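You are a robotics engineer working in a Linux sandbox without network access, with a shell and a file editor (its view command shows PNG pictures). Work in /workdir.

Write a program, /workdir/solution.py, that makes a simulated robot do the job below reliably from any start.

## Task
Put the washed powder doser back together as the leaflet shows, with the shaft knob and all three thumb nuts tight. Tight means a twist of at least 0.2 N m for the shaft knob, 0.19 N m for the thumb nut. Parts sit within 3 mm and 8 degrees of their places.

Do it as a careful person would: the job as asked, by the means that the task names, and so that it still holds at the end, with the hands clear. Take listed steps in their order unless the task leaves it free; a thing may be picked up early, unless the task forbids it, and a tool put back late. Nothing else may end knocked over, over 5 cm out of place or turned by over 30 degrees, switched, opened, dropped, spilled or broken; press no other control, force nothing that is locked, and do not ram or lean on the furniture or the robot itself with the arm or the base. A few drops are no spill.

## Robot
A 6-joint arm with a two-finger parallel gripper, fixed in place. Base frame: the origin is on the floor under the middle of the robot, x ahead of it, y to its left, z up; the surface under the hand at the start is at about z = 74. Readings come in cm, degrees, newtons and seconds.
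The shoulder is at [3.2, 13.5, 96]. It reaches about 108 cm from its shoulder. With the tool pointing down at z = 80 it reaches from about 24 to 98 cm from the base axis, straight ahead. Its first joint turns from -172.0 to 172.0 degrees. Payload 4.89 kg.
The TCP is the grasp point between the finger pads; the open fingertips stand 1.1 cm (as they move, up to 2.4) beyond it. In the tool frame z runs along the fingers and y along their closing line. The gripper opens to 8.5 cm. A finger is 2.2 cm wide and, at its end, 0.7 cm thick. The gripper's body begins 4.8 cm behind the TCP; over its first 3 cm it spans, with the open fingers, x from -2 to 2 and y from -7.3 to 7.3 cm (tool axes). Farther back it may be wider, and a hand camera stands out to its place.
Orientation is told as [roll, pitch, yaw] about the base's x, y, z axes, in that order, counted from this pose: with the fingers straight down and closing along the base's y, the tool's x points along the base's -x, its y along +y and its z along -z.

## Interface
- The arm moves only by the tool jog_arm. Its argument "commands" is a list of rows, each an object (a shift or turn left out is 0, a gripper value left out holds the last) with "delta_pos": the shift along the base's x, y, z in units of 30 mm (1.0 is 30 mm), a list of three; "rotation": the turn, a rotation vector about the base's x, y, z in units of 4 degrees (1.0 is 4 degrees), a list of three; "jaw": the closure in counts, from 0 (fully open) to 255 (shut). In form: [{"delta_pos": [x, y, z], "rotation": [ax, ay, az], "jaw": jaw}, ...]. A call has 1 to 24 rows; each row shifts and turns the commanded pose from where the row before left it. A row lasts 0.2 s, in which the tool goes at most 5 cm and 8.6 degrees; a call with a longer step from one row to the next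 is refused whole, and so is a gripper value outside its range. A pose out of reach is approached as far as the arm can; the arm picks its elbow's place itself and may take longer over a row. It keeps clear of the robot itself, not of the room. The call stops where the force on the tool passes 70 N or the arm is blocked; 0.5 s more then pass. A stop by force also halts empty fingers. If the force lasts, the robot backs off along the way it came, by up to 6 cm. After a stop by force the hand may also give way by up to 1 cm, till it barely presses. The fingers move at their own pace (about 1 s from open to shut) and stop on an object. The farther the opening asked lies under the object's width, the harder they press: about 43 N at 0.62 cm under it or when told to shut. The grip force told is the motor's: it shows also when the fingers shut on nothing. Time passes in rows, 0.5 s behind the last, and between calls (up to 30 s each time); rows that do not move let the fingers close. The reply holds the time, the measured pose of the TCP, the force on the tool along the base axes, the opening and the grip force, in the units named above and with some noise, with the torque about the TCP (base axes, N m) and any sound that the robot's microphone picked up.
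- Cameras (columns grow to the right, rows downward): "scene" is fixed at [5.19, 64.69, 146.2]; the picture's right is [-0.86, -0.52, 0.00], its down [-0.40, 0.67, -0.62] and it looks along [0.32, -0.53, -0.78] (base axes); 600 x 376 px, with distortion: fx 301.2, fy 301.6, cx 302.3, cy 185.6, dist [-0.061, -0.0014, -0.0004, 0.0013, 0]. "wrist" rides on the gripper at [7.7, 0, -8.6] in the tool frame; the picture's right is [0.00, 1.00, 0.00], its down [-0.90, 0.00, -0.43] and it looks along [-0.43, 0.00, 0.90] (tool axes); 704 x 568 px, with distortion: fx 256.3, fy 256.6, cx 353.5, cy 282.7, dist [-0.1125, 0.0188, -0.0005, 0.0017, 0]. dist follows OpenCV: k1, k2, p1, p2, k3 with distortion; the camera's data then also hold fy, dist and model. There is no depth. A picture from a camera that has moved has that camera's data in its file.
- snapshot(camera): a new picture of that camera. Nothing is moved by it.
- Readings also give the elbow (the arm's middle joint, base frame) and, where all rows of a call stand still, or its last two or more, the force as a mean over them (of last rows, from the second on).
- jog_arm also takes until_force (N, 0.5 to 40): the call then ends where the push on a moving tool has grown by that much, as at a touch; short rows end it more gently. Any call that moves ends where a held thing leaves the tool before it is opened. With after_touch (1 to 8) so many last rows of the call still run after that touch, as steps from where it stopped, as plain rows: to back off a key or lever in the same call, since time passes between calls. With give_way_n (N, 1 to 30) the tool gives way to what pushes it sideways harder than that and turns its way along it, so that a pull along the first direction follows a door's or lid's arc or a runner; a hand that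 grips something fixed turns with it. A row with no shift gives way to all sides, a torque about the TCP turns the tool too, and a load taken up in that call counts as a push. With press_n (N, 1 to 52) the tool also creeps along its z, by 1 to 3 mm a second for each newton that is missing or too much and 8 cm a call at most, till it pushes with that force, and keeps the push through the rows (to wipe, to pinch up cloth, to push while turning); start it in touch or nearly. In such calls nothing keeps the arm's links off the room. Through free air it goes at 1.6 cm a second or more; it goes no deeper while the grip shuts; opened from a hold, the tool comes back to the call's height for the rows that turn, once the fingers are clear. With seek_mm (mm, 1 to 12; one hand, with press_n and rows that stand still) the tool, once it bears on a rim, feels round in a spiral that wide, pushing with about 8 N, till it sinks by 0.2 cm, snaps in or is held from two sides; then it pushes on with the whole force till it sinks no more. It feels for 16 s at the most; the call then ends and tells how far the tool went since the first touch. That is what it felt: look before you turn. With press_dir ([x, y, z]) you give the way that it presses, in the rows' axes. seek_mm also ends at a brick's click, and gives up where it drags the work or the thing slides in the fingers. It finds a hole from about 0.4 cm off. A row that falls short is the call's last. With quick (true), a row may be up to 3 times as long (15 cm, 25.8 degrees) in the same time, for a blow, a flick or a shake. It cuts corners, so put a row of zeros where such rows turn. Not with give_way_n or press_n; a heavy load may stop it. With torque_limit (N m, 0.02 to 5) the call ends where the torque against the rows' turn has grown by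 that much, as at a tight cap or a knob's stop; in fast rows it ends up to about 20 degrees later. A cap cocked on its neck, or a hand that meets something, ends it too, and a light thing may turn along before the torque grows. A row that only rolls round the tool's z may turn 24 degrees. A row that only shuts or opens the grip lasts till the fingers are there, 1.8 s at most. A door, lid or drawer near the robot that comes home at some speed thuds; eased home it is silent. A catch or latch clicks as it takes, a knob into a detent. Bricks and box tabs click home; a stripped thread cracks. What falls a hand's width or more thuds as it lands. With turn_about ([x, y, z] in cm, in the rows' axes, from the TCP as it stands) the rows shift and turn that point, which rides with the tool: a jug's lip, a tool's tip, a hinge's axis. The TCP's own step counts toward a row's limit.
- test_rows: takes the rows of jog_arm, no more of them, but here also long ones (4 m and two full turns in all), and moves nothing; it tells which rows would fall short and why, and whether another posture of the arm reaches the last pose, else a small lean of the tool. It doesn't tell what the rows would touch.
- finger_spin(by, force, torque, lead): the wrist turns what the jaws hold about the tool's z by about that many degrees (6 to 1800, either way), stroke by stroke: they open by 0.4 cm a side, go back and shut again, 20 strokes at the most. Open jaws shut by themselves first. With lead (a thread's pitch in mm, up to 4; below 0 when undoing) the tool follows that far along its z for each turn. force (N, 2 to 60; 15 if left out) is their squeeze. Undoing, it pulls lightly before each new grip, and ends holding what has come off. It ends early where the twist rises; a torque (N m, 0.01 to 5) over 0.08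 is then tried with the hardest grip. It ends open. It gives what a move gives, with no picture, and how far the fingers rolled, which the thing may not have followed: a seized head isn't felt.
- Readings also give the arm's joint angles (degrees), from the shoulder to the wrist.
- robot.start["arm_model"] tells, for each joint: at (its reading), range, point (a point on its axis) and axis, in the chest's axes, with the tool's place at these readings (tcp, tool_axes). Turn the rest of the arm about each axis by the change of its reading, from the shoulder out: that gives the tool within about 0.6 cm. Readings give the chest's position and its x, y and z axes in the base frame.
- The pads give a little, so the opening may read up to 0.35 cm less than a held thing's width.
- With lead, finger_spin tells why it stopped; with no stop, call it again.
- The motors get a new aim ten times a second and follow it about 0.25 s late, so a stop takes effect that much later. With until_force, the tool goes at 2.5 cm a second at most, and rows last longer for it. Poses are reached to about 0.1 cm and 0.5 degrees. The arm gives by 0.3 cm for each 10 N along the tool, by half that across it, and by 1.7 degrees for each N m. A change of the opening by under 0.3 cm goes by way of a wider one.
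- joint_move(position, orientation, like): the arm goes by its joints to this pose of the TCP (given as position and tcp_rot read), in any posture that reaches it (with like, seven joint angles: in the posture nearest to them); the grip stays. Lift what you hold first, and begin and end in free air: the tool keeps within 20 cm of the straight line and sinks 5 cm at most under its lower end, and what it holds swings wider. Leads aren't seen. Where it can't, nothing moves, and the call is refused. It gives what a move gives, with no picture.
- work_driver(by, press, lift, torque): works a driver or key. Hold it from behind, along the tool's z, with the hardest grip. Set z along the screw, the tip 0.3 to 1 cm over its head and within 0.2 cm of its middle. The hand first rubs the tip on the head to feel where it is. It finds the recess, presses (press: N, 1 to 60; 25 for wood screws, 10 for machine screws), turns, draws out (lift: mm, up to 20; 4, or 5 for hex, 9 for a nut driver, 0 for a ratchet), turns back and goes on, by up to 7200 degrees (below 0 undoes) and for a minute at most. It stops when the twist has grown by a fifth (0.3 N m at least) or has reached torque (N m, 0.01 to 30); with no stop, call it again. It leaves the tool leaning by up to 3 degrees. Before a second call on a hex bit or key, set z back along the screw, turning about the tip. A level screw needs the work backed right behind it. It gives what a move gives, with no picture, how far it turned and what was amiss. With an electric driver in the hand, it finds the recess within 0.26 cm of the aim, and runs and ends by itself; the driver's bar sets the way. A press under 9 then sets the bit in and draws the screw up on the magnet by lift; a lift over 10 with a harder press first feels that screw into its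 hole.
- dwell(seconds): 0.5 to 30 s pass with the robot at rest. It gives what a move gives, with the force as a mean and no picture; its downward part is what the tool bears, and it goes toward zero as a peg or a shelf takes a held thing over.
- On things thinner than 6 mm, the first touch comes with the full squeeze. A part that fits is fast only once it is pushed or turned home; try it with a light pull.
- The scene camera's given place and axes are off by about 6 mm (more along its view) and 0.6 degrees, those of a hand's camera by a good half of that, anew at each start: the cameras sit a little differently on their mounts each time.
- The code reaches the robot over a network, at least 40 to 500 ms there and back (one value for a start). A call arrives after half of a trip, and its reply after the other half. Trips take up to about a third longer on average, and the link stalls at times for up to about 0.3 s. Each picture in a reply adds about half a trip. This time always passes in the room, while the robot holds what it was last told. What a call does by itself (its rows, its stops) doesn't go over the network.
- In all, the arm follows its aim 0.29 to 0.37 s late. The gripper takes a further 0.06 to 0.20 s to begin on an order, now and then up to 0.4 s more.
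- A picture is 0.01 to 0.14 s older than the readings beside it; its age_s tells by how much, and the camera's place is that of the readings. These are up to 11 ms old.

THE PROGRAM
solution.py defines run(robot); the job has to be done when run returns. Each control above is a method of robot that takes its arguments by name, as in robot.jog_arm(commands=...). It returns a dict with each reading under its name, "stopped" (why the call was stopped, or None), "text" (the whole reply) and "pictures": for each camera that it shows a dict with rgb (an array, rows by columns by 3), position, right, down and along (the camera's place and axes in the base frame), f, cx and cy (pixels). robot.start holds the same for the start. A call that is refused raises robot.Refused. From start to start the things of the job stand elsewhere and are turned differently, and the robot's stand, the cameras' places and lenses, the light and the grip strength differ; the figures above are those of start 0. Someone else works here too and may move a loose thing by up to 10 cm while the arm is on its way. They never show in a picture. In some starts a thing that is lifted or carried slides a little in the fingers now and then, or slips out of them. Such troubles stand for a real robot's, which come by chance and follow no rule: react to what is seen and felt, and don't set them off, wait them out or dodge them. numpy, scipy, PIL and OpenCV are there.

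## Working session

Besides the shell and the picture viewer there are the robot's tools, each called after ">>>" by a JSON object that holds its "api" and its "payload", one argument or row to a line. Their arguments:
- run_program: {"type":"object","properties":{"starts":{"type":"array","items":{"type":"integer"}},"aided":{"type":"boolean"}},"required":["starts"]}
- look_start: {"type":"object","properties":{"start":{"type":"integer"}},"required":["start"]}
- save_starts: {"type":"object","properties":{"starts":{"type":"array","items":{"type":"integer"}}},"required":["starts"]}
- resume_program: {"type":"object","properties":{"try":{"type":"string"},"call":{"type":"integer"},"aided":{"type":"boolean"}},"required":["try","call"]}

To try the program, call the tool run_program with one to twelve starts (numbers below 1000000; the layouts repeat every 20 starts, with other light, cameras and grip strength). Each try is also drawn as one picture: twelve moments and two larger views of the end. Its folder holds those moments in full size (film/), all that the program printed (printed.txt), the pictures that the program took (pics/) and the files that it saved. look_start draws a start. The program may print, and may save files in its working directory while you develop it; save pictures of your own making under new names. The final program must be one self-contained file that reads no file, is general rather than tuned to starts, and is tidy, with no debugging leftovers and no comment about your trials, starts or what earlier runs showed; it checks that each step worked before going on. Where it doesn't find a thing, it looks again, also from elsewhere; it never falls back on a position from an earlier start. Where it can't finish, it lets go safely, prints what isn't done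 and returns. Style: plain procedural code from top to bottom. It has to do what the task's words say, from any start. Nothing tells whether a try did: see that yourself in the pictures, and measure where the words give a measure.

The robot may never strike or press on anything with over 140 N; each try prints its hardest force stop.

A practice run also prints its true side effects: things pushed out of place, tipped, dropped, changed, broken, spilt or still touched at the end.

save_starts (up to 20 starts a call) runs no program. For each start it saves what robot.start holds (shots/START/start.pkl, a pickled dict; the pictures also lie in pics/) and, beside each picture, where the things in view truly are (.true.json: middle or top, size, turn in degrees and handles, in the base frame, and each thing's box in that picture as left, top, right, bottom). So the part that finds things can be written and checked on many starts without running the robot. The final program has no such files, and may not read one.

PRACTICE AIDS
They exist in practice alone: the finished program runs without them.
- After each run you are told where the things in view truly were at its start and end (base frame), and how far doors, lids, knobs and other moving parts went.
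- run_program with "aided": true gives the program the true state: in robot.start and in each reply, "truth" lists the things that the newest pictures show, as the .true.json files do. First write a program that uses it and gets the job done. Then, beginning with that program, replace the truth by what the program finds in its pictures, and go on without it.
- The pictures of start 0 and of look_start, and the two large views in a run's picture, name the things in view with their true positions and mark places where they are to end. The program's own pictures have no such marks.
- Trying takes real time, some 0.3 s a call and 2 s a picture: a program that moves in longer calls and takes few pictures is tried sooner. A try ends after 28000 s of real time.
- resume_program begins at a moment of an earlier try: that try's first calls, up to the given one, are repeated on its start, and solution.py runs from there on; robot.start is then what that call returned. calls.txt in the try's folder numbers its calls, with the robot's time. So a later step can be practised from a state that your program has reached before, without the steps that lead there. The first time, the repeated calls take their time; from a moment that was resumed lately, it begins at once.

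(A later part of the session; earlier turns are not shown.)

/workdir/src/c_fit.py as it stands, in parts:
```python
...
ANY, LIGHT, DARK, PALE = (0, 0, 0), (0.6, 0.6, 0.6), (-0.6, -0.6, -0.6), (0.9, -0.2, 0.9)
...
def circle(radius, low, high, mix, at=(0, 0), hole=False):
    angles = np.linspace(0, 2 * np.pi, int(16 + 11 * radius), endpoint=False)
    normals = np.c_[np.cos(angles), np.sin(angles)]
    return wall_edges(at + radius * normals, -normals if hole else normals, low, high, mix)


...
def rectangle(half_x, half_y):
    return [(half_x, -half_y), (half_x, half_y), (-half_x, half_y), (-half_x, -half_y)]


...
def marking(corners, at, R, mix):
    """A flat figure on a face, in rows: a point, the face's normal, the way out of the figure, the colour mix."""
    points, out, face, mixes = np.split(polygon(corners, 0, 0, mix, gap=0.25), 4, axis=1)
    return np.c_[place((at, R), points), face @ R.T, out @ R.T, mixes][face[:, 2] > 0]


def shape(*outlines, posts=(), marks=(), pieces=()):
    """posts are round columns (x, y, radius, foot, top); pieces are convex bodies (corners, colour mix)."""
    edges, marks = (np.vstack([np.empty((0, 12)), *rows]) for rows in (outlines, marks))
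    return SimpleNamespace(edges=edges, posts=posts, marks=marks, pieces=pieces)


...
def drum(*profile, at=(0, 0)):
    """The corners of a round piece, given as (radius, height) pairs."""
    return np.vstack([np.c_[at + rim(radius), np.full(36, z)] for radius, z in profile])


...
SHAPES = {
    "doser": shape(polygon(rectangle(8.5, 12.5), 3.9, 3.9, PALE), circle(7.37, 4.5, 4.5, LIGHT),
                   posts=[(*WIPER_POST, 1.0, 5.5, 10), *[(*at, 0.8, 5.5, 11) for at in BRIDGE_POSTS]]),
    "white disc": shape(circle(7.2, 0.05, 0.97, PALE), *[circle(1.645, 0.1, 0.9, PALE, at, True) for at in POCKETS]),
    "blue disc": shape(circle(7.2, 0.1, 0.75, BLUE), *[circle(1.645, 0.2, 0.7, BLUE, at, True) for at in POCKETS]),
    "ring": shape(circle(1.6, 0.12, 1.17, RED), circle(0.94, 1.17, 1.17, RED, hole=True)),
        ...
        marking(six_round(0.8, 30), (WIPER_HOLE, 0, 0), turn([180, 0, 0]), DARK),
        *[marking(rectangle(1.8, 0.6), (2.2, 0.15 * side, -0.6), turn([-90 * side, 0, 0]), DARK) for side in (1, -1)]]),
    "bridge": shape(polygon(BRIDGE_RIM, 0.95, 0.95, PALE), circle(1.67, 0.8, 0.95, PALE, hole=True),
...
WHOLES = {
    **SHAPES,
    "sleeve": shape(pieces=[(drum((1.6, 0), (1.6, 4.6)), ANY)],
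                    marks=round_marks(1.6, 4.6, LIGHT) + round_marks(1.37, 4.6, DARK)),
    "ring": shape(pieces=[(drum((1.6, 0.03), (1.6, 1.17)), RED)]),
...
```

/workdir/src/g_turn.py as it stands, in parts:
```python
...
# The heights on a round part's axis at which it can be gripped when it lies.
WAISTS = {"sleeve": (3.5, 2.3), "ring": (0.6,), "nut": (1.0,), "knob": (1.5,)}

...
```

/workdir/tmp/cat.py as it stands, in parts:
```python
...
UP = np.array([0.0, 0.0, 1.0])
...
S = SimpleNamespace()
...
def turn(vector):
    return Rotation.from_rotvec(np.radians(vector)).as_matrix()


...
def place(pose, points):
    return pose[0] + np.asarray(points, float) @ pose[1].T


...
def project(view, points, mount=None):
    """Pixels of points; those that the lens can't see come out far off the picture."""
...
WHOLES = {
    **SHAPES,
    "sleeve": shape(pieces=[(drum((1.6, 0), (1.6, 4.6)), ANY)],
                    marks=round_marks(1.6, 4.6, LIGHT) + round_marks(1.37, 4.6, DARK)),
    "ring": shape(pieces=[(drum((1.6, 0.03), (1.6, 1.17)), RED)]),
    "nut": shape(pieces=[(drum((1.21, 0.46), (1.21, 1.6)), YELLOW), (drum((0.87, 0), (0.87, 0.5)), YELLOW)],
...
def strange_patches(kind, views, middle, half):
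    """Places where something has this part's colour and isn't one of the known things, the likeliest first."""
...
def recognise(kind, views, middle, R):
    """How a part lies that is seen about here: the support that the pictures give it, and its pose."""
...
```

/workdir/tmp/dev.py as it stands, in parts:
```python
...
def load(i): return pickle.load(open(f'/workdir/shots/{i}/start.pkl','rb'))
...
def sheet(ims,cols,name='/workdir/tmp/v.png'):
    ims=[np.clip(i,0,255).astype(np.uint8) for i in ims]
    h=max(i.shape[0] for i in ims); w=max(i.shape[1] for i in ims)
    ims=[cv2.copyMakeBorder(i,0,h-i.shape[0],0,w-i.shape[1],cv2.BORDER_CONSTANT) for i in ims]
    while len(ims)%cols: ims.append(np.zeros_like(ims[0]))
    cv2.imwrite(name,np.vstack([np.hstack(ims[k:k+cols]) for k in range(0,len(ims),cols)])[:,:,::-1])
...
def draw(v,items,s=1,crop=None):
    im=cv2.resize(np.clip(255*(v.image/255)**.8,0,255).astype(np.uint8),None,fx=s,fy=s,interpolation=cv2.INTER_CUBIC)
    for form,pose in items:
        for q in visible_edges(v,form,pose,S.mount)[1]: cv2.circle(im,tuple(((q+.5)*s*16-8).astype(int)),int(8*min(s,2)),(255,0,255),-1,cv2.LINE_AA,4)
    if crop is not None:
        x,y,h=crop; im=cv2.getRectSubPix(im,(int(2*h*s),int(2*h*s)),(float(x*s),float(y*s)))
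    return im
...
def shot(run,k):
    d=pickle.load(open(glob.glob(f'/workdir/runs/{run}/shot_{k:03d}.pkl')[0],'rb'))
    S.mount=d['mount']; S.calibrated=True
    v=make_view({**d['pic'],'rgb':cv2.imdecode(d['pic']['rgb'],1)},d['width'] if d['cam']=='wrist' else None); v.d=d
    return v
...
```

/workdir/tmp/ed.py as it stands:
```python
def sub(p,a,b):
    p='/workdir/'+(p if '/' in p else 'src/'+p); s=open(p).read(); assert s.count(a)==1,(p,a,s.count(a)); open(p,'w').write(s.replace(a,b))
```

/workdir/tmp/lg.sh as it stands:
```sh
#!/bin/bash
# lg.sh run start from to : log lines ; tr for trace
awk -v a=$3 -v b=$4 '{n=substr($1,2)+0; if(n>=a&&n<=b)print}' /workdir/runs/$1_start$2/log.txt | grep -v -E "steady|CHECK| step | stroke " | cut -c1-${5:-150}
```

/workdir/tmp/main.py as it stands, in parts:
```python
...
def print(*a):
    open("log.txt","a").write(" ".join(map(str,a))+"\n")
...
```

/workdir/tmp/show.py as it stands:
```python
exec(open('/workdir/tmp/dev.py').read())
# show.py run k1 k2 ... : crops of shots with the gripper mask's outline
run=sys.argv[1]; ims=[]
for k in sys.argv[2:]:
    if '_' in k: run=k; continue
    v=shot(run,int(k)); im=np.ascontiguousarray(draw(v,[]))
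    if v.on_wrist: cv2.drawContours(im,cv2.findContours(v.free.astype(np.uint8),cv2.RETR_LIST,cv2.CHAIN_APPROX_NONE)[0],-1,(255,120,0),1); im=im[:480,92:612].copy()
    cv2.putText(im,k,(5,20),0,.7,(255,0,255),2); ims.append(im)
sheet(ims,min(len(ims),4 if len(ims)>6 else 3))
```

View /workdir/tmp/v.png

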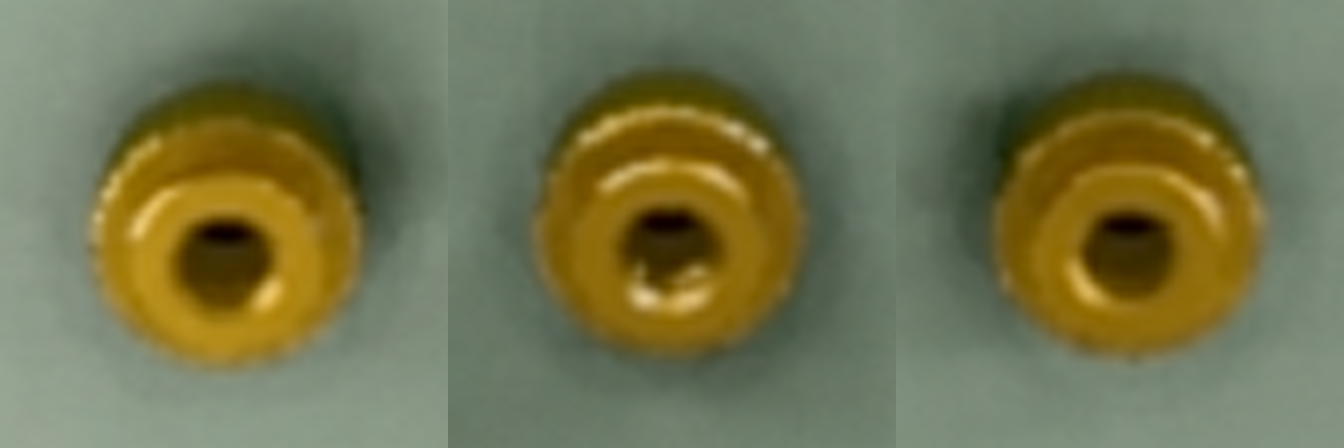

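```bash
cd /workdir; tmp/lg.sh 021 19 390 620 170 | grep -v -E " down | grip |remeasure" | head -70
```

```text
[390 t898 p112] shut 2.26 25.7 [-0.13 -0.06  0.  ] [ 0.1 -0.8  0.1]
[395 t912 p113] TOSSED wiper 10 [-4.2  7.8 18.7]
[395 t912 p113] HITCH wiper the move ended early (tossed) [ 54.9 -29.7  92.7] 0.0
[397 t913 p114] seated [-0.1   0.11 -0.02] [0.   0.   1.18] 0.12
[401 t921 p116] seated [-0.05 -0.22  0.08] [ 0.    0.   -1.49] 0.1
[408 t938 p119] recognise wiper [ 54.4 -30.4  85. ] -> [ 54.2 -30.6  84.6] tilt 85 0.16
[415 t963 p122] recognise wiper [ 35.3 -24.5  76.1] -> [ 35.5 -25.8  75.1] tilt 15 0.78
[422 t990 p125] recognise wiper [ 35.5 -25.8  75.1] -> [ 35.7 -25.8  76.2] tilt 179 0.76
[422 t990 p125] missed {}
[422 t990 p125] TRUE wiper [-20.5  -3.1   2.2] [8.7, 2.2, 2.4] known
[422 t990 p125] plan wiper -inf
[422 t990 p125] detour 0.14
[437 t1032 p129] shut 2.2 25.7 [ 0.4   0.25 -0.03] [ 0.1 -0.3  0.6]
[441 t1044 p130] laid wiper [ 69.  -15.   75.2] tilt 179 [0.35 0.29 0.04] 2.2
[449 t1065 p133] recognise wiper [ 69.  -15.   75.2] -> [ 69.4 -14.1  75.3] tilt 179 0.95
[449 t1065 p133] plan wiper -inf
[449 t1065 p133] detour 0.9
[463 t1102 p137] shut 2.2 26.1 [ 0.09 -0.09  0.16] [ 0.4 -1.   0.2]
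[467 t1113 p138] laid wiper [ 69.1 -15.1  78.4] tilt 90 [ 0.1  -0.09  0.03] 2.2
[475 t1134 p141] recognise wiper [ 69.1 -15.1  78.4] -> [ 69.2 -15.2  78.4] tilt 90 0.93
[475 t1134 p141] plan wiper -inf
[475 t1134 p141] detour 1.24
[489 t1170 p145] shut 2.21 25.9 [-0.05 -0.24  0.11] [-0.2  0.1  0.1]
[493 t1181 p146] laid wiper [ 68.9 -15.   75.1] tilt 14 [-0.07 -0.19 -0.03] 2.21
[502 t1203 p149] recognise wiper [ 68.9 -15.   75.1] -> [ 69.1 -15.4  76.3] tilt 167 0.98
[502 t1203 p149] plan wiper -inf
[502 t1203 p149] detour 0.88
[516 t1240 p153] shut 2.23 25.6 [ 0.09 -0.26  0.14] [0.1 0.2 0.3]
[520 t1251 p154] laid wiper [ 68.9 -14.8  78.4] tilt 90 [-0.05 -0.23  0.04] 2.2
[528 t1272 p157] recognise wiper [ 68.9 -14.8  78.4] -> [ 70.1 -15.5  78.4] tilt 90 0.94
[528 t1272 p157] plan wiper -inf
[528 t1272 p157] detour 0.74
[542 t1312 p161] shut 2.19 25.6 [-0.03 -0.04  0.11] [-0.2 -1.  -0.8]
[546 t1323 p162] laid wiper [ 68.9 -15.   75.1] tilt 14 [0.09 0.06 0.01] 2.19
[555 t1345 p165] recognise wiper [ 68.9 -15.   75.1] -> [ 69.2 -14.9  76.2] tilt 167 0.97
[555 t1345 p165] plan wiper -inf
[555 t1345 p165] detour 0.47
[569 t1382 p169] shut 2.19 26.0 [ 0.   -0.05  0.15] [0.  0.2 0.4]
[573 t1393 p170] laid wiper [ 68.9 -15.2  78.4] tilt 90 [-0.16  0.03  0.02] 2.19
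[582 t1416 p173] recognise wiper [ 68.9 -15.2  78.4] -> [ 68.8 -15.2  78.4] tilt 90 0.96
[582 t1416 p173] plan wiper -inf
[582 t1416 p173] detour 1.17
[597 t1457 p177] shut 2.21 26.1 [-0.18 -0.11 -0.  ] [1.  0.3 0.3]
[602 t1470 p178] laid wiper [ 68.9 -15.   75.1] tilt 14 [-0.16 -0.12  0.07] 2.21
[611 t1493 p181] recognise wiper [ 68.9 -15.   75.1] -> [ 69.4 -15.1  75.3] tilt 180 0.94
[611 t1493 p181] plan wiper -inf
[611 t1493 p181] detour 0.35
```

```bash
cd /workdir; tmp/lg.sh 021 33 720 860 170 | head -60
```

```text
[721 t1825 p194] remeasure screen [ 0.01 -0.01  0.  ] [ 0.  0. -0.] 1.0
[723 t1829 p194] down [ 0.08 -0.04 -0.  ] [-0.1  0.5 -0.5]
[725 t1832 p194] shut 1.35 33.2 [ 0.08 -0.04 -0.02] [-0.1 -0.8  0.7]
[726 t1832 p195] remeasure screen [0.09 0.01 0.  ] [ 0.  0. -0.] 1.0
[726 t1832 p195] grip [ 0.02  0.01 -0.04] [ 0.  -0.1  0.1]
[729 t1842 p195] TOSSED screen 16 [ 5.2 -2.5 26.1]
[729 t1842 p195] HITCH screen the move ended early (tossed) [ 61.3 -29.5 100.1] 0.0
[731 t1844 p196] seated [-0.29  0.2  -0.15] [ 0.  0. -0.] 0.09
[735 t1852 p198] seated [ 0.08 -0.06  0.31] [0. 0. 0.] 0.15
[742 t1869 p201] recognise screen [ 62.8 -27.4  92.7] -> [ 63.2 -27.2  91.1] tilt 9 0.62
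[749 t1890 p204] missed {}
[749 t1890 p204] TRUE screen [ 17.6 -28.5   1.6] [8.4, 8.4, 3.0] UNKNOWN
[749 t1890 p204] plan screen 0.01
[749 t1890 p204] detour -0.14
[749 t1890 p204] take screen [ 63.  -27.3  89.6] tilt 9 grip [0.15 0.09 3.91] 1.36 lean 4
[757 t1937 p207] remeasure screen [-0.07 -0.24 -0.11] [ 8.9 -1.8 -1.2] 0.76
[759 t1939 p208] remeasure screen [-0.01 -0.01 -0.01] [ 0.7 -0.4 -0.1] 0.4
[761 t1943 p208] down [0.17 0.12 0.13] [ 0.2 -0.6 -0.1]
[763 t1946 p208] shut 0.01 26.1 [0.17 0.11 0.14] [ 0.   0.3 -0.6]
[765 t1950 p208] HITCH screen the fingers didn't close on it [ 63.1 -28.5 100.4] 2.19
[767 t1952 p209] seated [-0.01  0.14  0.03] [0. 0. 0.] 0.02
[771 t1962 p211] seated [0.14 0.01 0.17] [0. 0. 0.] 0.14
[778 t1979 p214] recognise screen [ 62.8 -27.4  92.7] -> [ 62.9 -27.3  89. ] tilt 172 0.71
[785 t1999 p217] missed {}
[785 t1999 p217] TRUE screen [ 17.6 -28.5   1.6] [8.4, 8.4, 3.0] UNKNOWN
[785 t1999 p217] plan screen -inf
[785 t1999 p217] detour -inf
[785 t1999 p217] HITCH screen there is no way to grip it [ 62.4 -34.   99.4] 2.19
[793 t2019 p220] missed {}
[793 t2019 p220] TRUE screen [ 17.6 -28.5   1.6] [8.4, 8.4, 3.0] UNKNOWN
[793 t2019 p220] plan screen -inf
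[793 t2019 p220] detour -inf
[793 t2019 p220] HITCH screen there is no way to grip it [ 62.5 -33.8  99.5] 2.19
[801 t2039 p223] missed {}
[801 t2039 p223] TRUE screen [ 17.6 -28.5   1.6] [8.4, 8.4, 3.0] UNKNOWN
[801 t2039 p223] plan screen -inf
[801 t2039 p223] detour -inf
[801 t2039 p223] HITCH screen there is no way to grip it [ 62.6 -33.8  99.5] 2.19
[809 t2058 p226] missed {}
[809 t2058 p226] TRUE screen [ 17.6 -28.5   1.6] [8.4, 8.4, 3.0] UNKNOWN
[809 t2058 p226] plan screen -inf
[809 t2058 p226] detour -inf
[809 t2058 p226] HITCH screen there is no way to grip it [ 62.4 -33.9  99.5] 2.19
[817 t2078 p229] missed {}
[817 t2078 p229] TRUE screen [ 17.6 -28.5   1.6] [8.4, 8.4, 3.0] UNKNOWN
[817 t2078 p229] plan screen -inf
[817 t2078 p229] detour -inf
[817 t2078 p229] HITCH screen there is no way to grip it [ 62.5 -33.9  99.5] 2.19
[817 t2078 p229] RESULT LOST screen Hitch("the screen couldn't be fitted")
```

```bash
cd /workdir; cat > tmp/t71.py <<'E'
exec(open('/workdir/tmp/dev.py').read())
run='021_start19'
ims=[]
for k,pt in [(139,(69.2,-15.2,78.4)),(140,(69.2,-15.2,78.4)),(141,(69.2,-15.2,78.4)),(142,(69.2,-15.2,78.4)),(143,(69.2,-15.2,78.4)),(144,(69.2,-15.2,78.4)),(147,(69,-15.4,76)),(148,(69,-15.4,76)),(149,(69,-15.4,76))]:
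    v=shot(run,k); c=project(v,np.array([pt]))[0]
    items=[(WHOLES['wiper'],p) for kk,p in v.d['loose'] if kk=='wiper']
    for _,p in items: print(k,p[0],p[1].round(2).tolist())
    ims.append(draw(v,items,2.5,(c[0],c[1],75)))
sheet(ims,3)
E
python3 tmp/t71.py
```

```text
142 [ 69.208 -15.169  78.411] [[0.0, -0.25, -0.97], [-0.0, -0.97, 0.25], [-1.0, 0.0, -0.0]]
143 [ 69.208 -15.169  78.411] [[0.0, -0.25, -0.97], [-0.0, -0.97, 0.25], [-1.0, 0.0, -0.0]]
144 [ 69.208 -15.169  78.411] [[0.0, -0.25, -0.97], [-0.0, -0.97, 0.25], [-1.0, 0.0, -0.0]]
```

View /workdir/tmp/v.png

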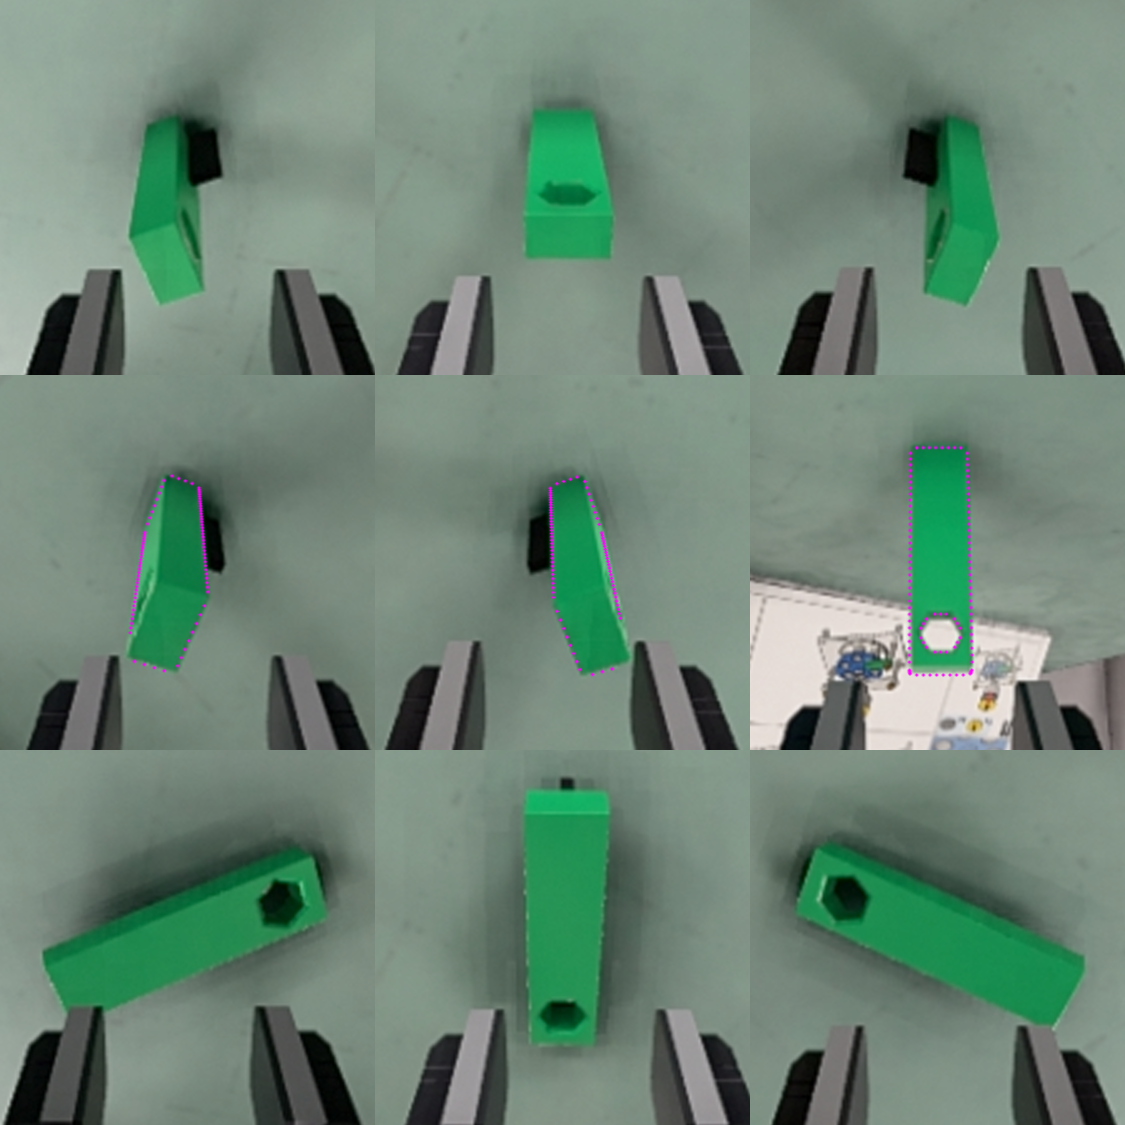

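```bash
cd /workdir; cat > tmp/t72.py <<'E'
exec(open('/workdir/tmp/dev.py').read())
def load_state(run,call):
    fs=sorted(glob.glob(f'/workdir/runs/{run}/state_*.pkl'),key=lambda f:int(f.split('_')[-1][:-4]))
    f=[f for f in fs if int(f.split('_')[-1][:-4])<=call][-1]; vars(S).update(pickle.load(open(f,'rb')))
run='021_start19'; load_state(run,395); S.held=None
for k,pt in [(125,(35.5,-25.8,75.1)),(133,(69,-15,75.2)),(141,(69.1,-15.1,78.4)),(149,(68.9,-15,75.1)),(165,(68.9,-15,75.1)),(181,(68.9,-15,75.1))]:
    views=[shot(run,j) for j in (k-2,k-1,k)]
    recognise('wiper',views,np.array(pt),np.eye(3))
ims=[]
for k,pt in [(124,(35.5,-25.8,75.1)),(132,(69,-15,75.2)),(180,(69,-15,75.2))]:
    v=shot(run,k); c=project(v,np.array([pt]))[0]; ims.append(draw(v,[],2.5,(c[0],c[1],75)))
run='021_start33'
for k,pt in [(199,(62.8,-27.4,92)),(200,(62.8,-27.4,92)),(194,None)]:
    v=shot(run,k); c=project(v,np.array([pt]))[0] if pt else (352,300); ims.append(draw(v,[],2.5*75/110,(c[0],c[1],110)))
sheet(ims,3)
E
python3 - <<'E'
exec(open('/workdir/tmp/ed.py').read())
sub('c_fit.py','''        *[marking(rectangle(1.8, 0.6), (2.2, 0.15 * side, -0.6), turn([-90 * side, 0, 0]), DARK) for side in (1, -1)]]),''',
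'''        marking(rectangle(1.8, 0.15), (2.2, 0, -1.2), turn([180, 0, 0]), DARK),
        *[marking(rectangle(1.8, 0.6), (2.2, 0.15 * y, -0.6), turn([-90 * y, 0, 0]), DARK) for y in (1, -1)]]),''')
E
python3 tmp/t72.py
```

```text
recognise wiper [ 35.5 -25.8  75.1] -> [ 35.7 -25.7  76.2] tilt 180 0.71
recognise wiper [ 69.  -15.   75.2] -> [ 69.4 -14.1  75.3] tilt 180 0.84
recognise wiper [ 69.1 -15.1  78.4] -> [ 69.2 -15.2  78.4] tilt 90 0.92
recognise wiper [ 68.9 -15.   75.1] -> [ 68.8 -15.3  75.1] tilt 13 0.97
recognise wiper [ 68.9 -15.   75.1] -> [ 69.  -14.9  75. ] tilt 13 0.97
recognise wiper [ 68.9 -15.   75.1] -> [ 69.4 -15.1  75.3] tilt 180 0.83
```

View /workdir/tmp/v.png

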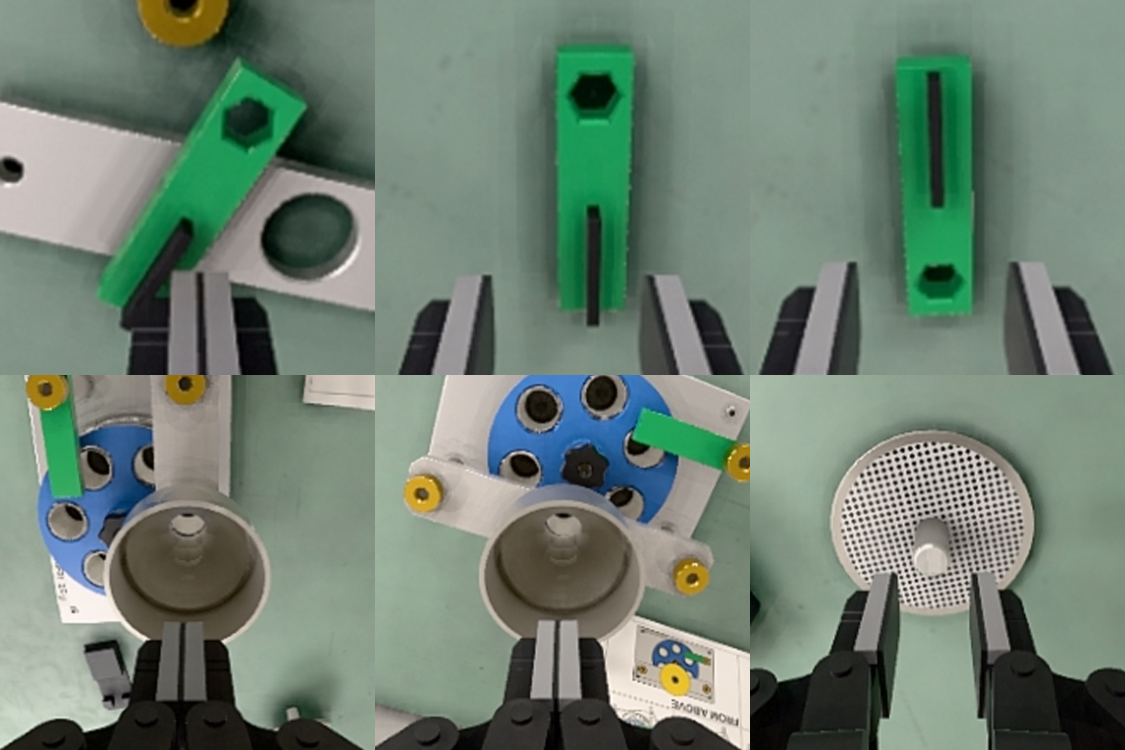

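```bash
cd /workdir; python3 - <<'E'
exec(open('/workdir/tmp/ed.py').read())
sub('c_fit.py','''    **SHAPES,
    "sleeve": shape(pieces=[(drum((1.6, 0), (1.6, 4.6)), ANY)],''','''    **SHAPES,
    "screen": shape(SHAPES["screen"].edges, circle(0.68, 3, 3, LIGHT), posts=[(0, 0, 0.68, 0.9, 2.8)]),
    "sleeve": shape(pieces=[(drum((1.6, 0), (1.6, 4.6)), ANY)],''')
sub('g_turn.py','"nut": (1.0,), "knob": (1.5,)}','"nut": (1.0, 0.75), "knob": (1.5, 1.3)}')
E
cat > tmp/t73.py <<'E'
exec(open('/workdir/tmp/dev.py').read())
def load_state(run,call):
    fs=sorted(glob.glob(f'/workdir/runs/{run}/state_*.pkl'),key=lambda f:int(f.split('_')[-1][:-4]))
    f=[f for f in fs if int(f.split('_')[-1][:-4])<=call][-1]; vars(S).update(pickle.load(open(f,'rb')))
run='021_start33'; load_state(run,729); S.held=None
for k,pt in [(201,(62.8,-27.4,92.7)),(214,(62.8,-27.4,92.7))]:
    views=[shot(run,j) for j in (k-2,k-1,k)]
    recognise('screen',views,np.array(pt),np.eye(3))
views=[shot(run,j) for j in (193,194)]; p=[q for kk,q in views[0].d['loose'] if kk=='screen'][0]
recognise('screen',views,p[0]+1.5*UP,np.eye(3))
views=[shot(run,j) for j in (202,203,204)]
recognise('screen',views,place(S.base,(17.6,-28.5,1.5)),np.eye(3))
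print(strange_patches('screen',views,np.array([62.8,-27.4,74]),40), place(S.base,(17.6,-28.5,1.5)))
E
python3 tmp/t73.py; grep -l "recognise screen" runs/*/log.txt; tmp/lg.sh 021 19 280 345 170 | head -40
```

```text
recognise screen [ 62.8 -27.4  92.7] -> [ 62.9 -27.5  89.1] tilt 171 0.39
recognise screen [ 62.8 -27.4  92.7] -> [ 62.8 -27.5  89.1] tilt 172 0.44
recognise screen [ 48.5 -47.6  75.5] -> [ 48.5 -47.5  75.6] tilt 0 0.83
recognise screen [ 51.6 -56.6  75.5] -> [ 51.6 -56.7  75.8] tilt 148 0.62
[array([ 38. , -57.8,  75.5]), array([ 39.6, -52.6,  80. ]), array([ 42. , -34.6,  75.5]), array([ 51.2, -57.4,  75.5])] [ 51.647 -56.613  75.5  ]
runs/017_start18/log.txt
runs/021_start33/log.txt
[280 t638 p88] remeasure sleeve [-0.03  0.04  0.  ] [ 0.  0. -0.] 0.69
[280 t638 p88] grip [ 0.1  -0.06  0.05] [-0.1  0.2 -0. ]
[284 t648 p89] in hand [-0.    0.02 -0.02  0.   -0.19  0.63] 0.6 w 3.17
[284 t648 p89] put sleeve 0 0.34 [ 51.21 -42.78  84.45]
[286 t653 p89] lowered True [ 0.15 -0.04  0.76] [-0.5  0.3 -1.4] [-0.01, 0.08, -0.02]
[287 t656 p89] pushed False [ 0.1   0.04 -0.18] [-1.7 -1.  15.1] [-0.03, -0.01, -0.06]
[288 t656 p90] in hand [-0.04  0.02 -0.14 -0.16  0.75  0.71] 0.59 w 3.17
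[288 t656 p90] home [ 0.12  0.04 -0.04]
[291 t660 p91] stack [0.03 0.07 4.6 ] 1.97 0.58
[291 t660 p91] seated [0.07 0.12 0.03] [ 0.  0. -0.] 0.77
[291 t660 p91] plan blue disc 1.16
[291 t660 p91] take blue disc [ 23.3 -40.5  74. ] tilt 0 grip [-0.   -0.    3.34] 3.2 lean 0
[294 t668 p92] remeasure blue disc [-0.01 -0.    0.  ] [ 0.  0. -0.] 0.94
[296 t670 p93] remeasure blue disc [0.01 0.   0.  ] [ 0.  0. -0.] 0.94
[298 t673 p93] down [-0.04  0.13  0.05] [-0.6 -0.8  0. ]
[300 t676 p93] shut 3.2 25.7 [-0.04  0.14  0.06] [-0.1  0.5 -0.7]
[301 t676 p94] remeasure blue disc [0.01 0.02 0.  ] [0. 0. 0.] 0.9
[301 t676 p94] grip [0.04 0.16 0.  ] [ 0.  -0.1 -0.2]
[304 t684 p95] in hand [-0.   -0.    0.05  0.   -0.1  -0.02] 0.93 w 3.2
[304 t684 p95] put blue disc 0 0.44 [ 52.22 -38.08  85.8 ]
[306 t690 p95] lowered True [-0.03 -0.01  0.  ] [-3.  -1.2  0.6] [-0.07, 0.06, -0.01]
[306 t690 p95] square 1.88
[310 t696 p96] seated [-0.02  0.04  0.15] [0.  0.  0.9] 0.82
[310 t696 p96] plan knob 1.23
[310 t696 p96] take knob [65.1 12.8 74. ] tilt 0 grip [0.   0.   3.22] 3.4 lean 0
[313 t702 p97] remeasure knob [0.05 0.01 0.  ] [ 0.   0.  -0.2] 0.94
[315 t704 p98] remeasure knob [-0.05 -0.02  0.  ] [0.  0.  0.5] 0.85
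[317 t708 p98] down [-0.13 -0.1  -0.11] [-0.3 -0.5  0.3]
[319 t710 p98] shut 0.0 19.5 [-0.12 -0.1  -0.09] [-0.3  0.6 -0.8]
[321 t715 p98] HITCH knob the fingers didn't close on it [65.2 12.7 84.1] 4.29
[328 t731 p101] recognise knob [74.4 12.8 75.1] -> [74.5 12.7 75.1] tilt 3 0.94
[335 t758 p104] recognise knob [74.5 12.7 75.1] -> [74.5 12.7 75.2] tilt 2 0.89
[335 t758 p104] missed {}
[335 t758 p104] TRUE knob [-20.4  51.5   1.1] [3.4, 3.2, 2.2] known
[335 t758 p104] plan knob 1.24
[335 t758 p104] take knob [74.5 12.7 74. ] tilt 0 grip [0.   0.   3.22] 3.4 lean 0
[337 t768 p105] remeasure knob [-0.03  0.01  0.  ] [ 0.   0.  -0.7] 0.92
[339 t770 p106] remeasure knob [-0.   -0.01  0.  ] [0.  0.  0.3] 0.9
[341 t774 p106] down [-0.05 -0.13  0.06] [-0.8 -0.4  0.7]
[343 t776 p106] shut 3.39 26.3 [-0.03 -0.13  0.08] [-0.2  0.8  2.7]
```

```bash
cd /workdir; for f in runs/*/log.txt; do grep -H -E "(TOSSED|DROPPED|HITCH) (lid|screen|white|blue|bridge|hopper)" $f | grep -v -E "no way|tossed" | cut -c1-150; done | head -50; echo; grep -H -E "recognise (lid|screen|white|blue)" runs/*/log.txt | cut -c1-150 | head -40; python3 tmp/show.py 021_start33 202 203 204
```

```text
runs/013_start10/log.txt:[249 t690 p87] TOSSED hopper [ 56.6 -32.4  99.9]
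runs/013_start10/log.txt:[276 t764 p96] TOSSED lid [ 35.5 -36.8 100.2]
runs/013_start10/log.txt:[302 t837 p105] TOSSED screen [ 29.7 -44.1 100.3]
runs/013_start16/log.txt:[257 t674 p88] TOSSED hopper [ 60.5 -36.6  99.9]
runs/013_start16/log.txt:[283 t744 p97] TOSSED blue disc [ 48.6 -29.   92.1]
runs/013_start19/log.txt:[269 t710 p94] TOSSED hopper [ 51.8 -49.3 100. ]
runs/013_start19/log.txt:[296 t781 p103] TOSSED lid [ 32.6 -51.1 100.5]
runs/013_start19/log.txt:[322 t846 p112] TOSSED bridge [ 42.3 -27.2  91.8]
runs/013_start3/log.txt:[269 t693 p94] TOSSED hopper [ 56.4 -39.1  99.8]
runs/013_start3/log.txt:[295 t763 p103] TOSSED screen [ 49.  -42.9 100.4]
runs/013_start3/log.txt:[324 t834 p112] TOSSED bridge [ 56.5 -21.   91.2]
runs/013_start6/log.txt:[271 t695 p94] TOSSED hopper [ 53.1 -41.8 100.1]
runs/013_start6/log.txt:[297 t762 p103] TOSSED blue disc [ 34.5 -29.2  92. ]
runs/013_start6/log.txt:[323 t830 p112] TOSSED screen [ 38.1 -54.2 100.6]
runs/014_start7/log.txt:[401 t976 p86] HITCH bridge it slipped out of the fingers [ 57.4 -35.4  91.5] 0.01
runs/014_start7/log.txt:[425 t1028 p97] HITCH bridge it wasn't found [ 68.3 -25.7  97.6] 0.01
runs/014_start7/log.txt:[448 t1081 p108] HITCH bridge it wasn't found [ 68.4 -26.2  97.7] 0.01
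runs/014_start7/log.txt:[471 t1134 p119] HITCH bridge it wasn't found [ 68.2 -25.9  97.6] 0.01
runs/014_start7/log.txt:[494 t1187 p130] HITCH bridge it wasn't found [ 68.2 -26.   97.6] 0.01
runs/014_start7/log.txt:[517 t1239 p141] HITCH bridge it wasn't found [ 68.2 -25.9  97.4] 0.01
runs/014_start7/log.txt:[540 t1292 p152] HITCH bridge it wasn't found [ 68.4 -26.   97.5] 0.01
runs/015_start1/log.txt:[418 t1204 p153] TOSSED hopper [ 42.4 -48.4  99.8]
runs/015_start1/log.txt:[483 t1400 p178] HITCH hopper the fingers didn't close on it [ 32.1 -68.4  87.1] 1.41
runs/015_start1/log.txt:[533 t1577 p197] HITCH hopper the fingers didn't close on it [ 42.2 -63.8  87. ] 1.38
runs/015_start1/log.txt:[584 t1730 p216] HITCH hopper the fingers didn't close on it [ 39.3 -62.6  86. ] 1.4
runs/015_start10/log.txt:[261 t754 p88] TOSSED hopper [ 52.5 -45.   99.9]
runs/015_start16/log.txt:[283 t772 p98] TOSSED hopper [ 57.7 -45.6 100. ]
runs/015_start5/log.txt:[221 t566 p76] TOSSED hopper [ 59.7 -36.1  99.9]
runs/015_start5/log.txt:[249 t667 p86] HITCH hopper the fingers met something on their way down [ 45.1 -63.1  88.3] 2.06
runs/015_start5/log.txt:[302 t851 p108] HITCH hopper the fingers met something on their way down [ 43.9 -60.1  87.9] 2.21
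runs/015_start5/log.txt:[366 t1078 p135] HITCH hopper the fingers met something on their way down [ 45.8 -62.   88.1] 2.21
runs/015_start5/log.txt:[426 t1266 p160] HITCH hopper the fingers met something on their way down [ 54.4 -56.8  88.5] 2.06
runs/015_start5/log.txt:[485 t1472 p186] HITCH hopper the arm was stopped in row 3: the force on the tool passed its limit at 70 N (the readings are f
runs/015_start5/log.txt:[505 t1524 p193] HITCH hopper the fingers met something on their way down [ 51.6 -55.   88.6] 2.08
runs/015_start5/log.txt:[533 t1620 p203] HITCH hopper the fingers met something on their way down [ 52.4 -57.8  87.5] 2.2
runs/015_start5/log.txt:[561 t1722 p213] HITCH hopper the fingers met something on their way down [ 50.8 -55.4  87.6] 2.21
runs/015_start5/log.txt:[589 t1821 p223] HITCH hopper the fingers met something on their way down [ 42.9 -64.7  88.3] 2.21
runs/016_start12/log.txt:[388 t832 p95] HITCH bridge it doesn't go onto its seat [75.7 30.2 91.6] 0.91
runs/016_start7/log.txt:[351 t934 p84] HITCH bridge the fingers met something on their way down [ 42.4 -22.3  84.4] 2.69
runs/016_start7/log.txt:[376 t1014 p92] HITCH bridge the fingers met something on their way down [ 42.4 -22.4  84.5] 2.69
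runs/016_start7/log.txt:[400 t1085 p100] HITCH bridge the fingers met something on their way down [ 42.4 -22.2  84.2] 2.68
runs/016_start7/log.txt:[424 t1153 p108] HITCH bridge the fingers met something on their way down [ 42.4 -22.6  84.7] 2.8
runs/016_start7/log.txt:[447 t1221 p116] HITCH bridge the fingers met something on their way down [ 42.6 -22.4  84.6] 2.74
runs/016_start7/log.txt:[471 t1290 p124] HITCH bridge the fingers met something on their way down [ 42.6 -22.3  84.6] 2.75
runs/016_start7/log.txt:[495 t1357 p132] HITCH bridge the fingers met something on their way down [ 42.6 -22.4  84.9] 2.75
runs/016_start8/log.txt:[41 t114 p17] HITCH white disc the arm was stopped in row 9: the held thing left the tool; the commanded pose is now the measu
runs/017_start18/log.txt:[595 t1593 p115] HITCH hopper it doesn't go onto its seat [ 59.4 -72.1  98.9] 0.5
runs/017_start18/log.txt:[653 t1750 p133] HITCH screen it doesn't sit where it belongs [ 60.2 -67.2 101.1] 1.88
runs/017_start18/log.txt:[691 t1857 p151] HITCH screen it wasn't found [ 90.6 -23.1  97.3] 1.88
runs/017_start18/log.txt:[727 t1975 p168] HITCH screen it wasn't found [ 76.6 -52.2  97.4] 1.88

runs/016_start8/log.txt:[48 t128 p20] recognise white disc [49.4 -7.3 75.3] -> [49.3 -7.2 75.3] tilt 0 0.87
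runs/016_start8/log.txt:[55 t156 p23] recognise white disc [49.3 -7.2 75.3] -> [49.3 -7.2 75.3] tilt 0 0.9
runs/017_start18/log.txt:[666 t1785 p139] recognise screen [ 62.8 -69.8  92.7] -> [ 62.8 -69.6  91.6] tilt 11 0.45
runs/017_start18/log.txt:[673 t1809 p142] recognise screen [ 46.4 -94.2  75.5] -> [ 45.5 -94.   76.6] tilt 14 0.22
runs/017_start18/log.txt:[673 t1809 p142] recognise screen [ 48. -89.  80.] -> [ 46.3 -91.6  79.2] tilt 24 0.13
runs/017_start18/log.txt:[673 t1809 p142] recognise screen [ 44.8 -81.   75.5] -> [ 45.7 -82.5  75.9] tilt 7 0.11
runs/017_start18/log.txt:[691 t1857 p151] recognise screen [ 46.6 -94.   75.5] -> [ 45.9 -94.3  76.4] tilt 20 0.15
runs/017_start18/log.txt:[691 t1857 p151] recognise screen [ 46.2 -88.4  82. ] -> [ 48.3 -88.8  81.7] tilt 19 -0.11
runs/017_start18/log.txt:[691 t1857 p151] recognise screen [ 44.2 -78.8  77. ] -> [ 41.9 -79.6  76.6] tilt 16 0.03
runs/017_start18/log.txt:[704 t1911 p157] recognise screen [ 62.8 -69.8  92.7] -> [ 62.8 -70.   89.5] tilt 169 0.46
runs/017_start18/log.txt:[727 t1975 p168] recognise screen [ 86.6 -82.   75.5] -> [ 87.1 -82.1  77.3] tilt 153 0.13
runs/017_start18/log.txt:[740 t2023 p174] recognise screen [ 62.8 -69.8  92.7] -> [ 62.7 -69.6  91.6] tilt 12 0.51
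runs/017_start18/log.txt:[766 t2093 p186] recognise screen [102.2 -40.4  75.5] -> [102.  -40.5  77.2] tilt 25 0.25
runs/017_start18/log.txt:[779 t2136 p192] recognise screen [ 62.8 -69.8  92.7] -> [ 62.8 -69.5  91.5] tilt 13 0.47
runs/017_start18/log.txt:[815 t2241 p209] recognise screen [ 62.8 -69.8  92.7] -> [ 62.9 -69.5  91.5] tilt 13 0.43
runs/017_start18/log.txt:[853 t2351 p227] recognise screen [ 62.8 -69.8  92.7] -> [ 63.  -69.5  91.3] tilt 16 0.44
runs/017_start18/log.txt:[876 t2414 p238] recognise screen [ 86.6 -82.   75.5] -> [ 86.8 -82.9  76.7] tilt 158 0.12
runs/017_start9/log.txt:[259 t597 p84] recognise blue disc [ 48.8 -34.7  84. ] -> [ 48.7 -34.6  84. ] tilt 4 0.85
runs/018_start31/log.txt:[532 t1249 p104] recognise lid [ 55.7 -34.5  96. ] -> [ 58.  -31.7  96.9] tilt 22 0.01
runs/018_start31/log.txt:[532 t1249 p104] recognise lid [ 58.  -31.7  96.9] -> [ 58.  -31.7  97. ] tilt 22 0.01
runs/018_start31/log.txt:[557 t1317 p116] recognise lid [ 10.5 -54.1  75.6] -> [  9.7 -54.4  75.6] tilt 1 1.0
runs/018_start31/log.txt:[564 t1349 p119] recognise lid [  9.7 -54.4  75.6] -> [  9.7 -54.4  75.5] tilt 0 1.0
runs/020_start24/log.txt:[41 t112 p19] recognise white disc [36.7 48.6 75.3] -> [36.7 48.5 75.3] tilt 0 0.94
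runs/020_start24/log.txt:[48 t134 p22] recognise white disc [36.7 48.5 75.3] -> [36.7 48.5 75.3] tilt 0 0.91
runs/020_start36/log.txt:[621 t1228 p106] recognise lid [ 66.4 -31.   96. ] -> [ 66.5 -31.2  95.4] tilt 7 0.05
runs/020_start36/log.txt:[646 t1286 p118] recognise lid [ 18.2 -39.6  75.6] -> [ 15.8 -39.2  75.5] tilt 1 1.0
runs/020_start36/log.txt:[653 t1316 p121] recognise lid [ 15.8 -39.2  75.5] -> [ 15.8 -39.2  75.6] tilt 0 1.0
runs/021_start10/log.txt:[41 t115 p19] recognise white disc [64.5 12.1 75.3] -> [64.4 12.  75.3] tilt 0 0.93
runs/021_start10/log.txt:[48 t138 p22] recognise white disc [64.4 12.  75.3] -> [64.4 12.  75.3] tilt 0 0.89
runs/021_start10/log.txt:[1421 t3956 p418] recognise lid [ 46.6 -38.7  75.6] -> [ 46.6 -38.8  75.6] tilt 1 1.0
runs/021_start10/log.txt:[1428 t3981 p421] recognise lid [ 46.6 -38.8  75.6] -> [ 46.6 -38.8  75.6] tilt 0 1.0
runs/021_start33/log.txt:[49 t125 p20] recognise white disc [59.4 -1.8 75.3] -> [59.6 -1.7 75.3] tilt 0 0.94
runs/021_start33/log.txt:[56 t146 p23] recognise white disc [59.6 -1.7 75.3] -> [59.6 -1.7 75.3] tilt 0 0.92
runs/021_start33/log.txt:[742 t1869 p201] recognise screen [ 62.8 -27.4  92.7] -> [ 63.2 -27.2  91.1] tilt 9 0.62
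runs/021_start33/log.txt:[778 t1979 p214] recognise screen [ 62.8 -27.4  92.7] -> [ 62.9 -27.3  89. ] tilt 172 0.71
runs/021_start5/log.txt:[55 t129 p23] recognise white disc [ 66.4 -24.1  80.4] -> [ 66.2 -19.5  81.1] tilt 9 0.09
runs/021_start5/log.txt:[55 t129 p23] recognise white disc [ 66.2 -19.5  81.1] -> [ 66.2 -19.5  81. ] tilt 10 0.09
runs/021_start5/log.txt:[62 t150 p26] recognise white disc [70.3 -8.1 75.3] -> [ 67.1 -10.4  79.2] tilt 21 0.84
runs/021_start5/log.txt:[69 t170 p29] recognise white disc [ 67.1 -10.4  79.2] -> [ 67.1 -10.4  79.2] tilt 21 0.82
```

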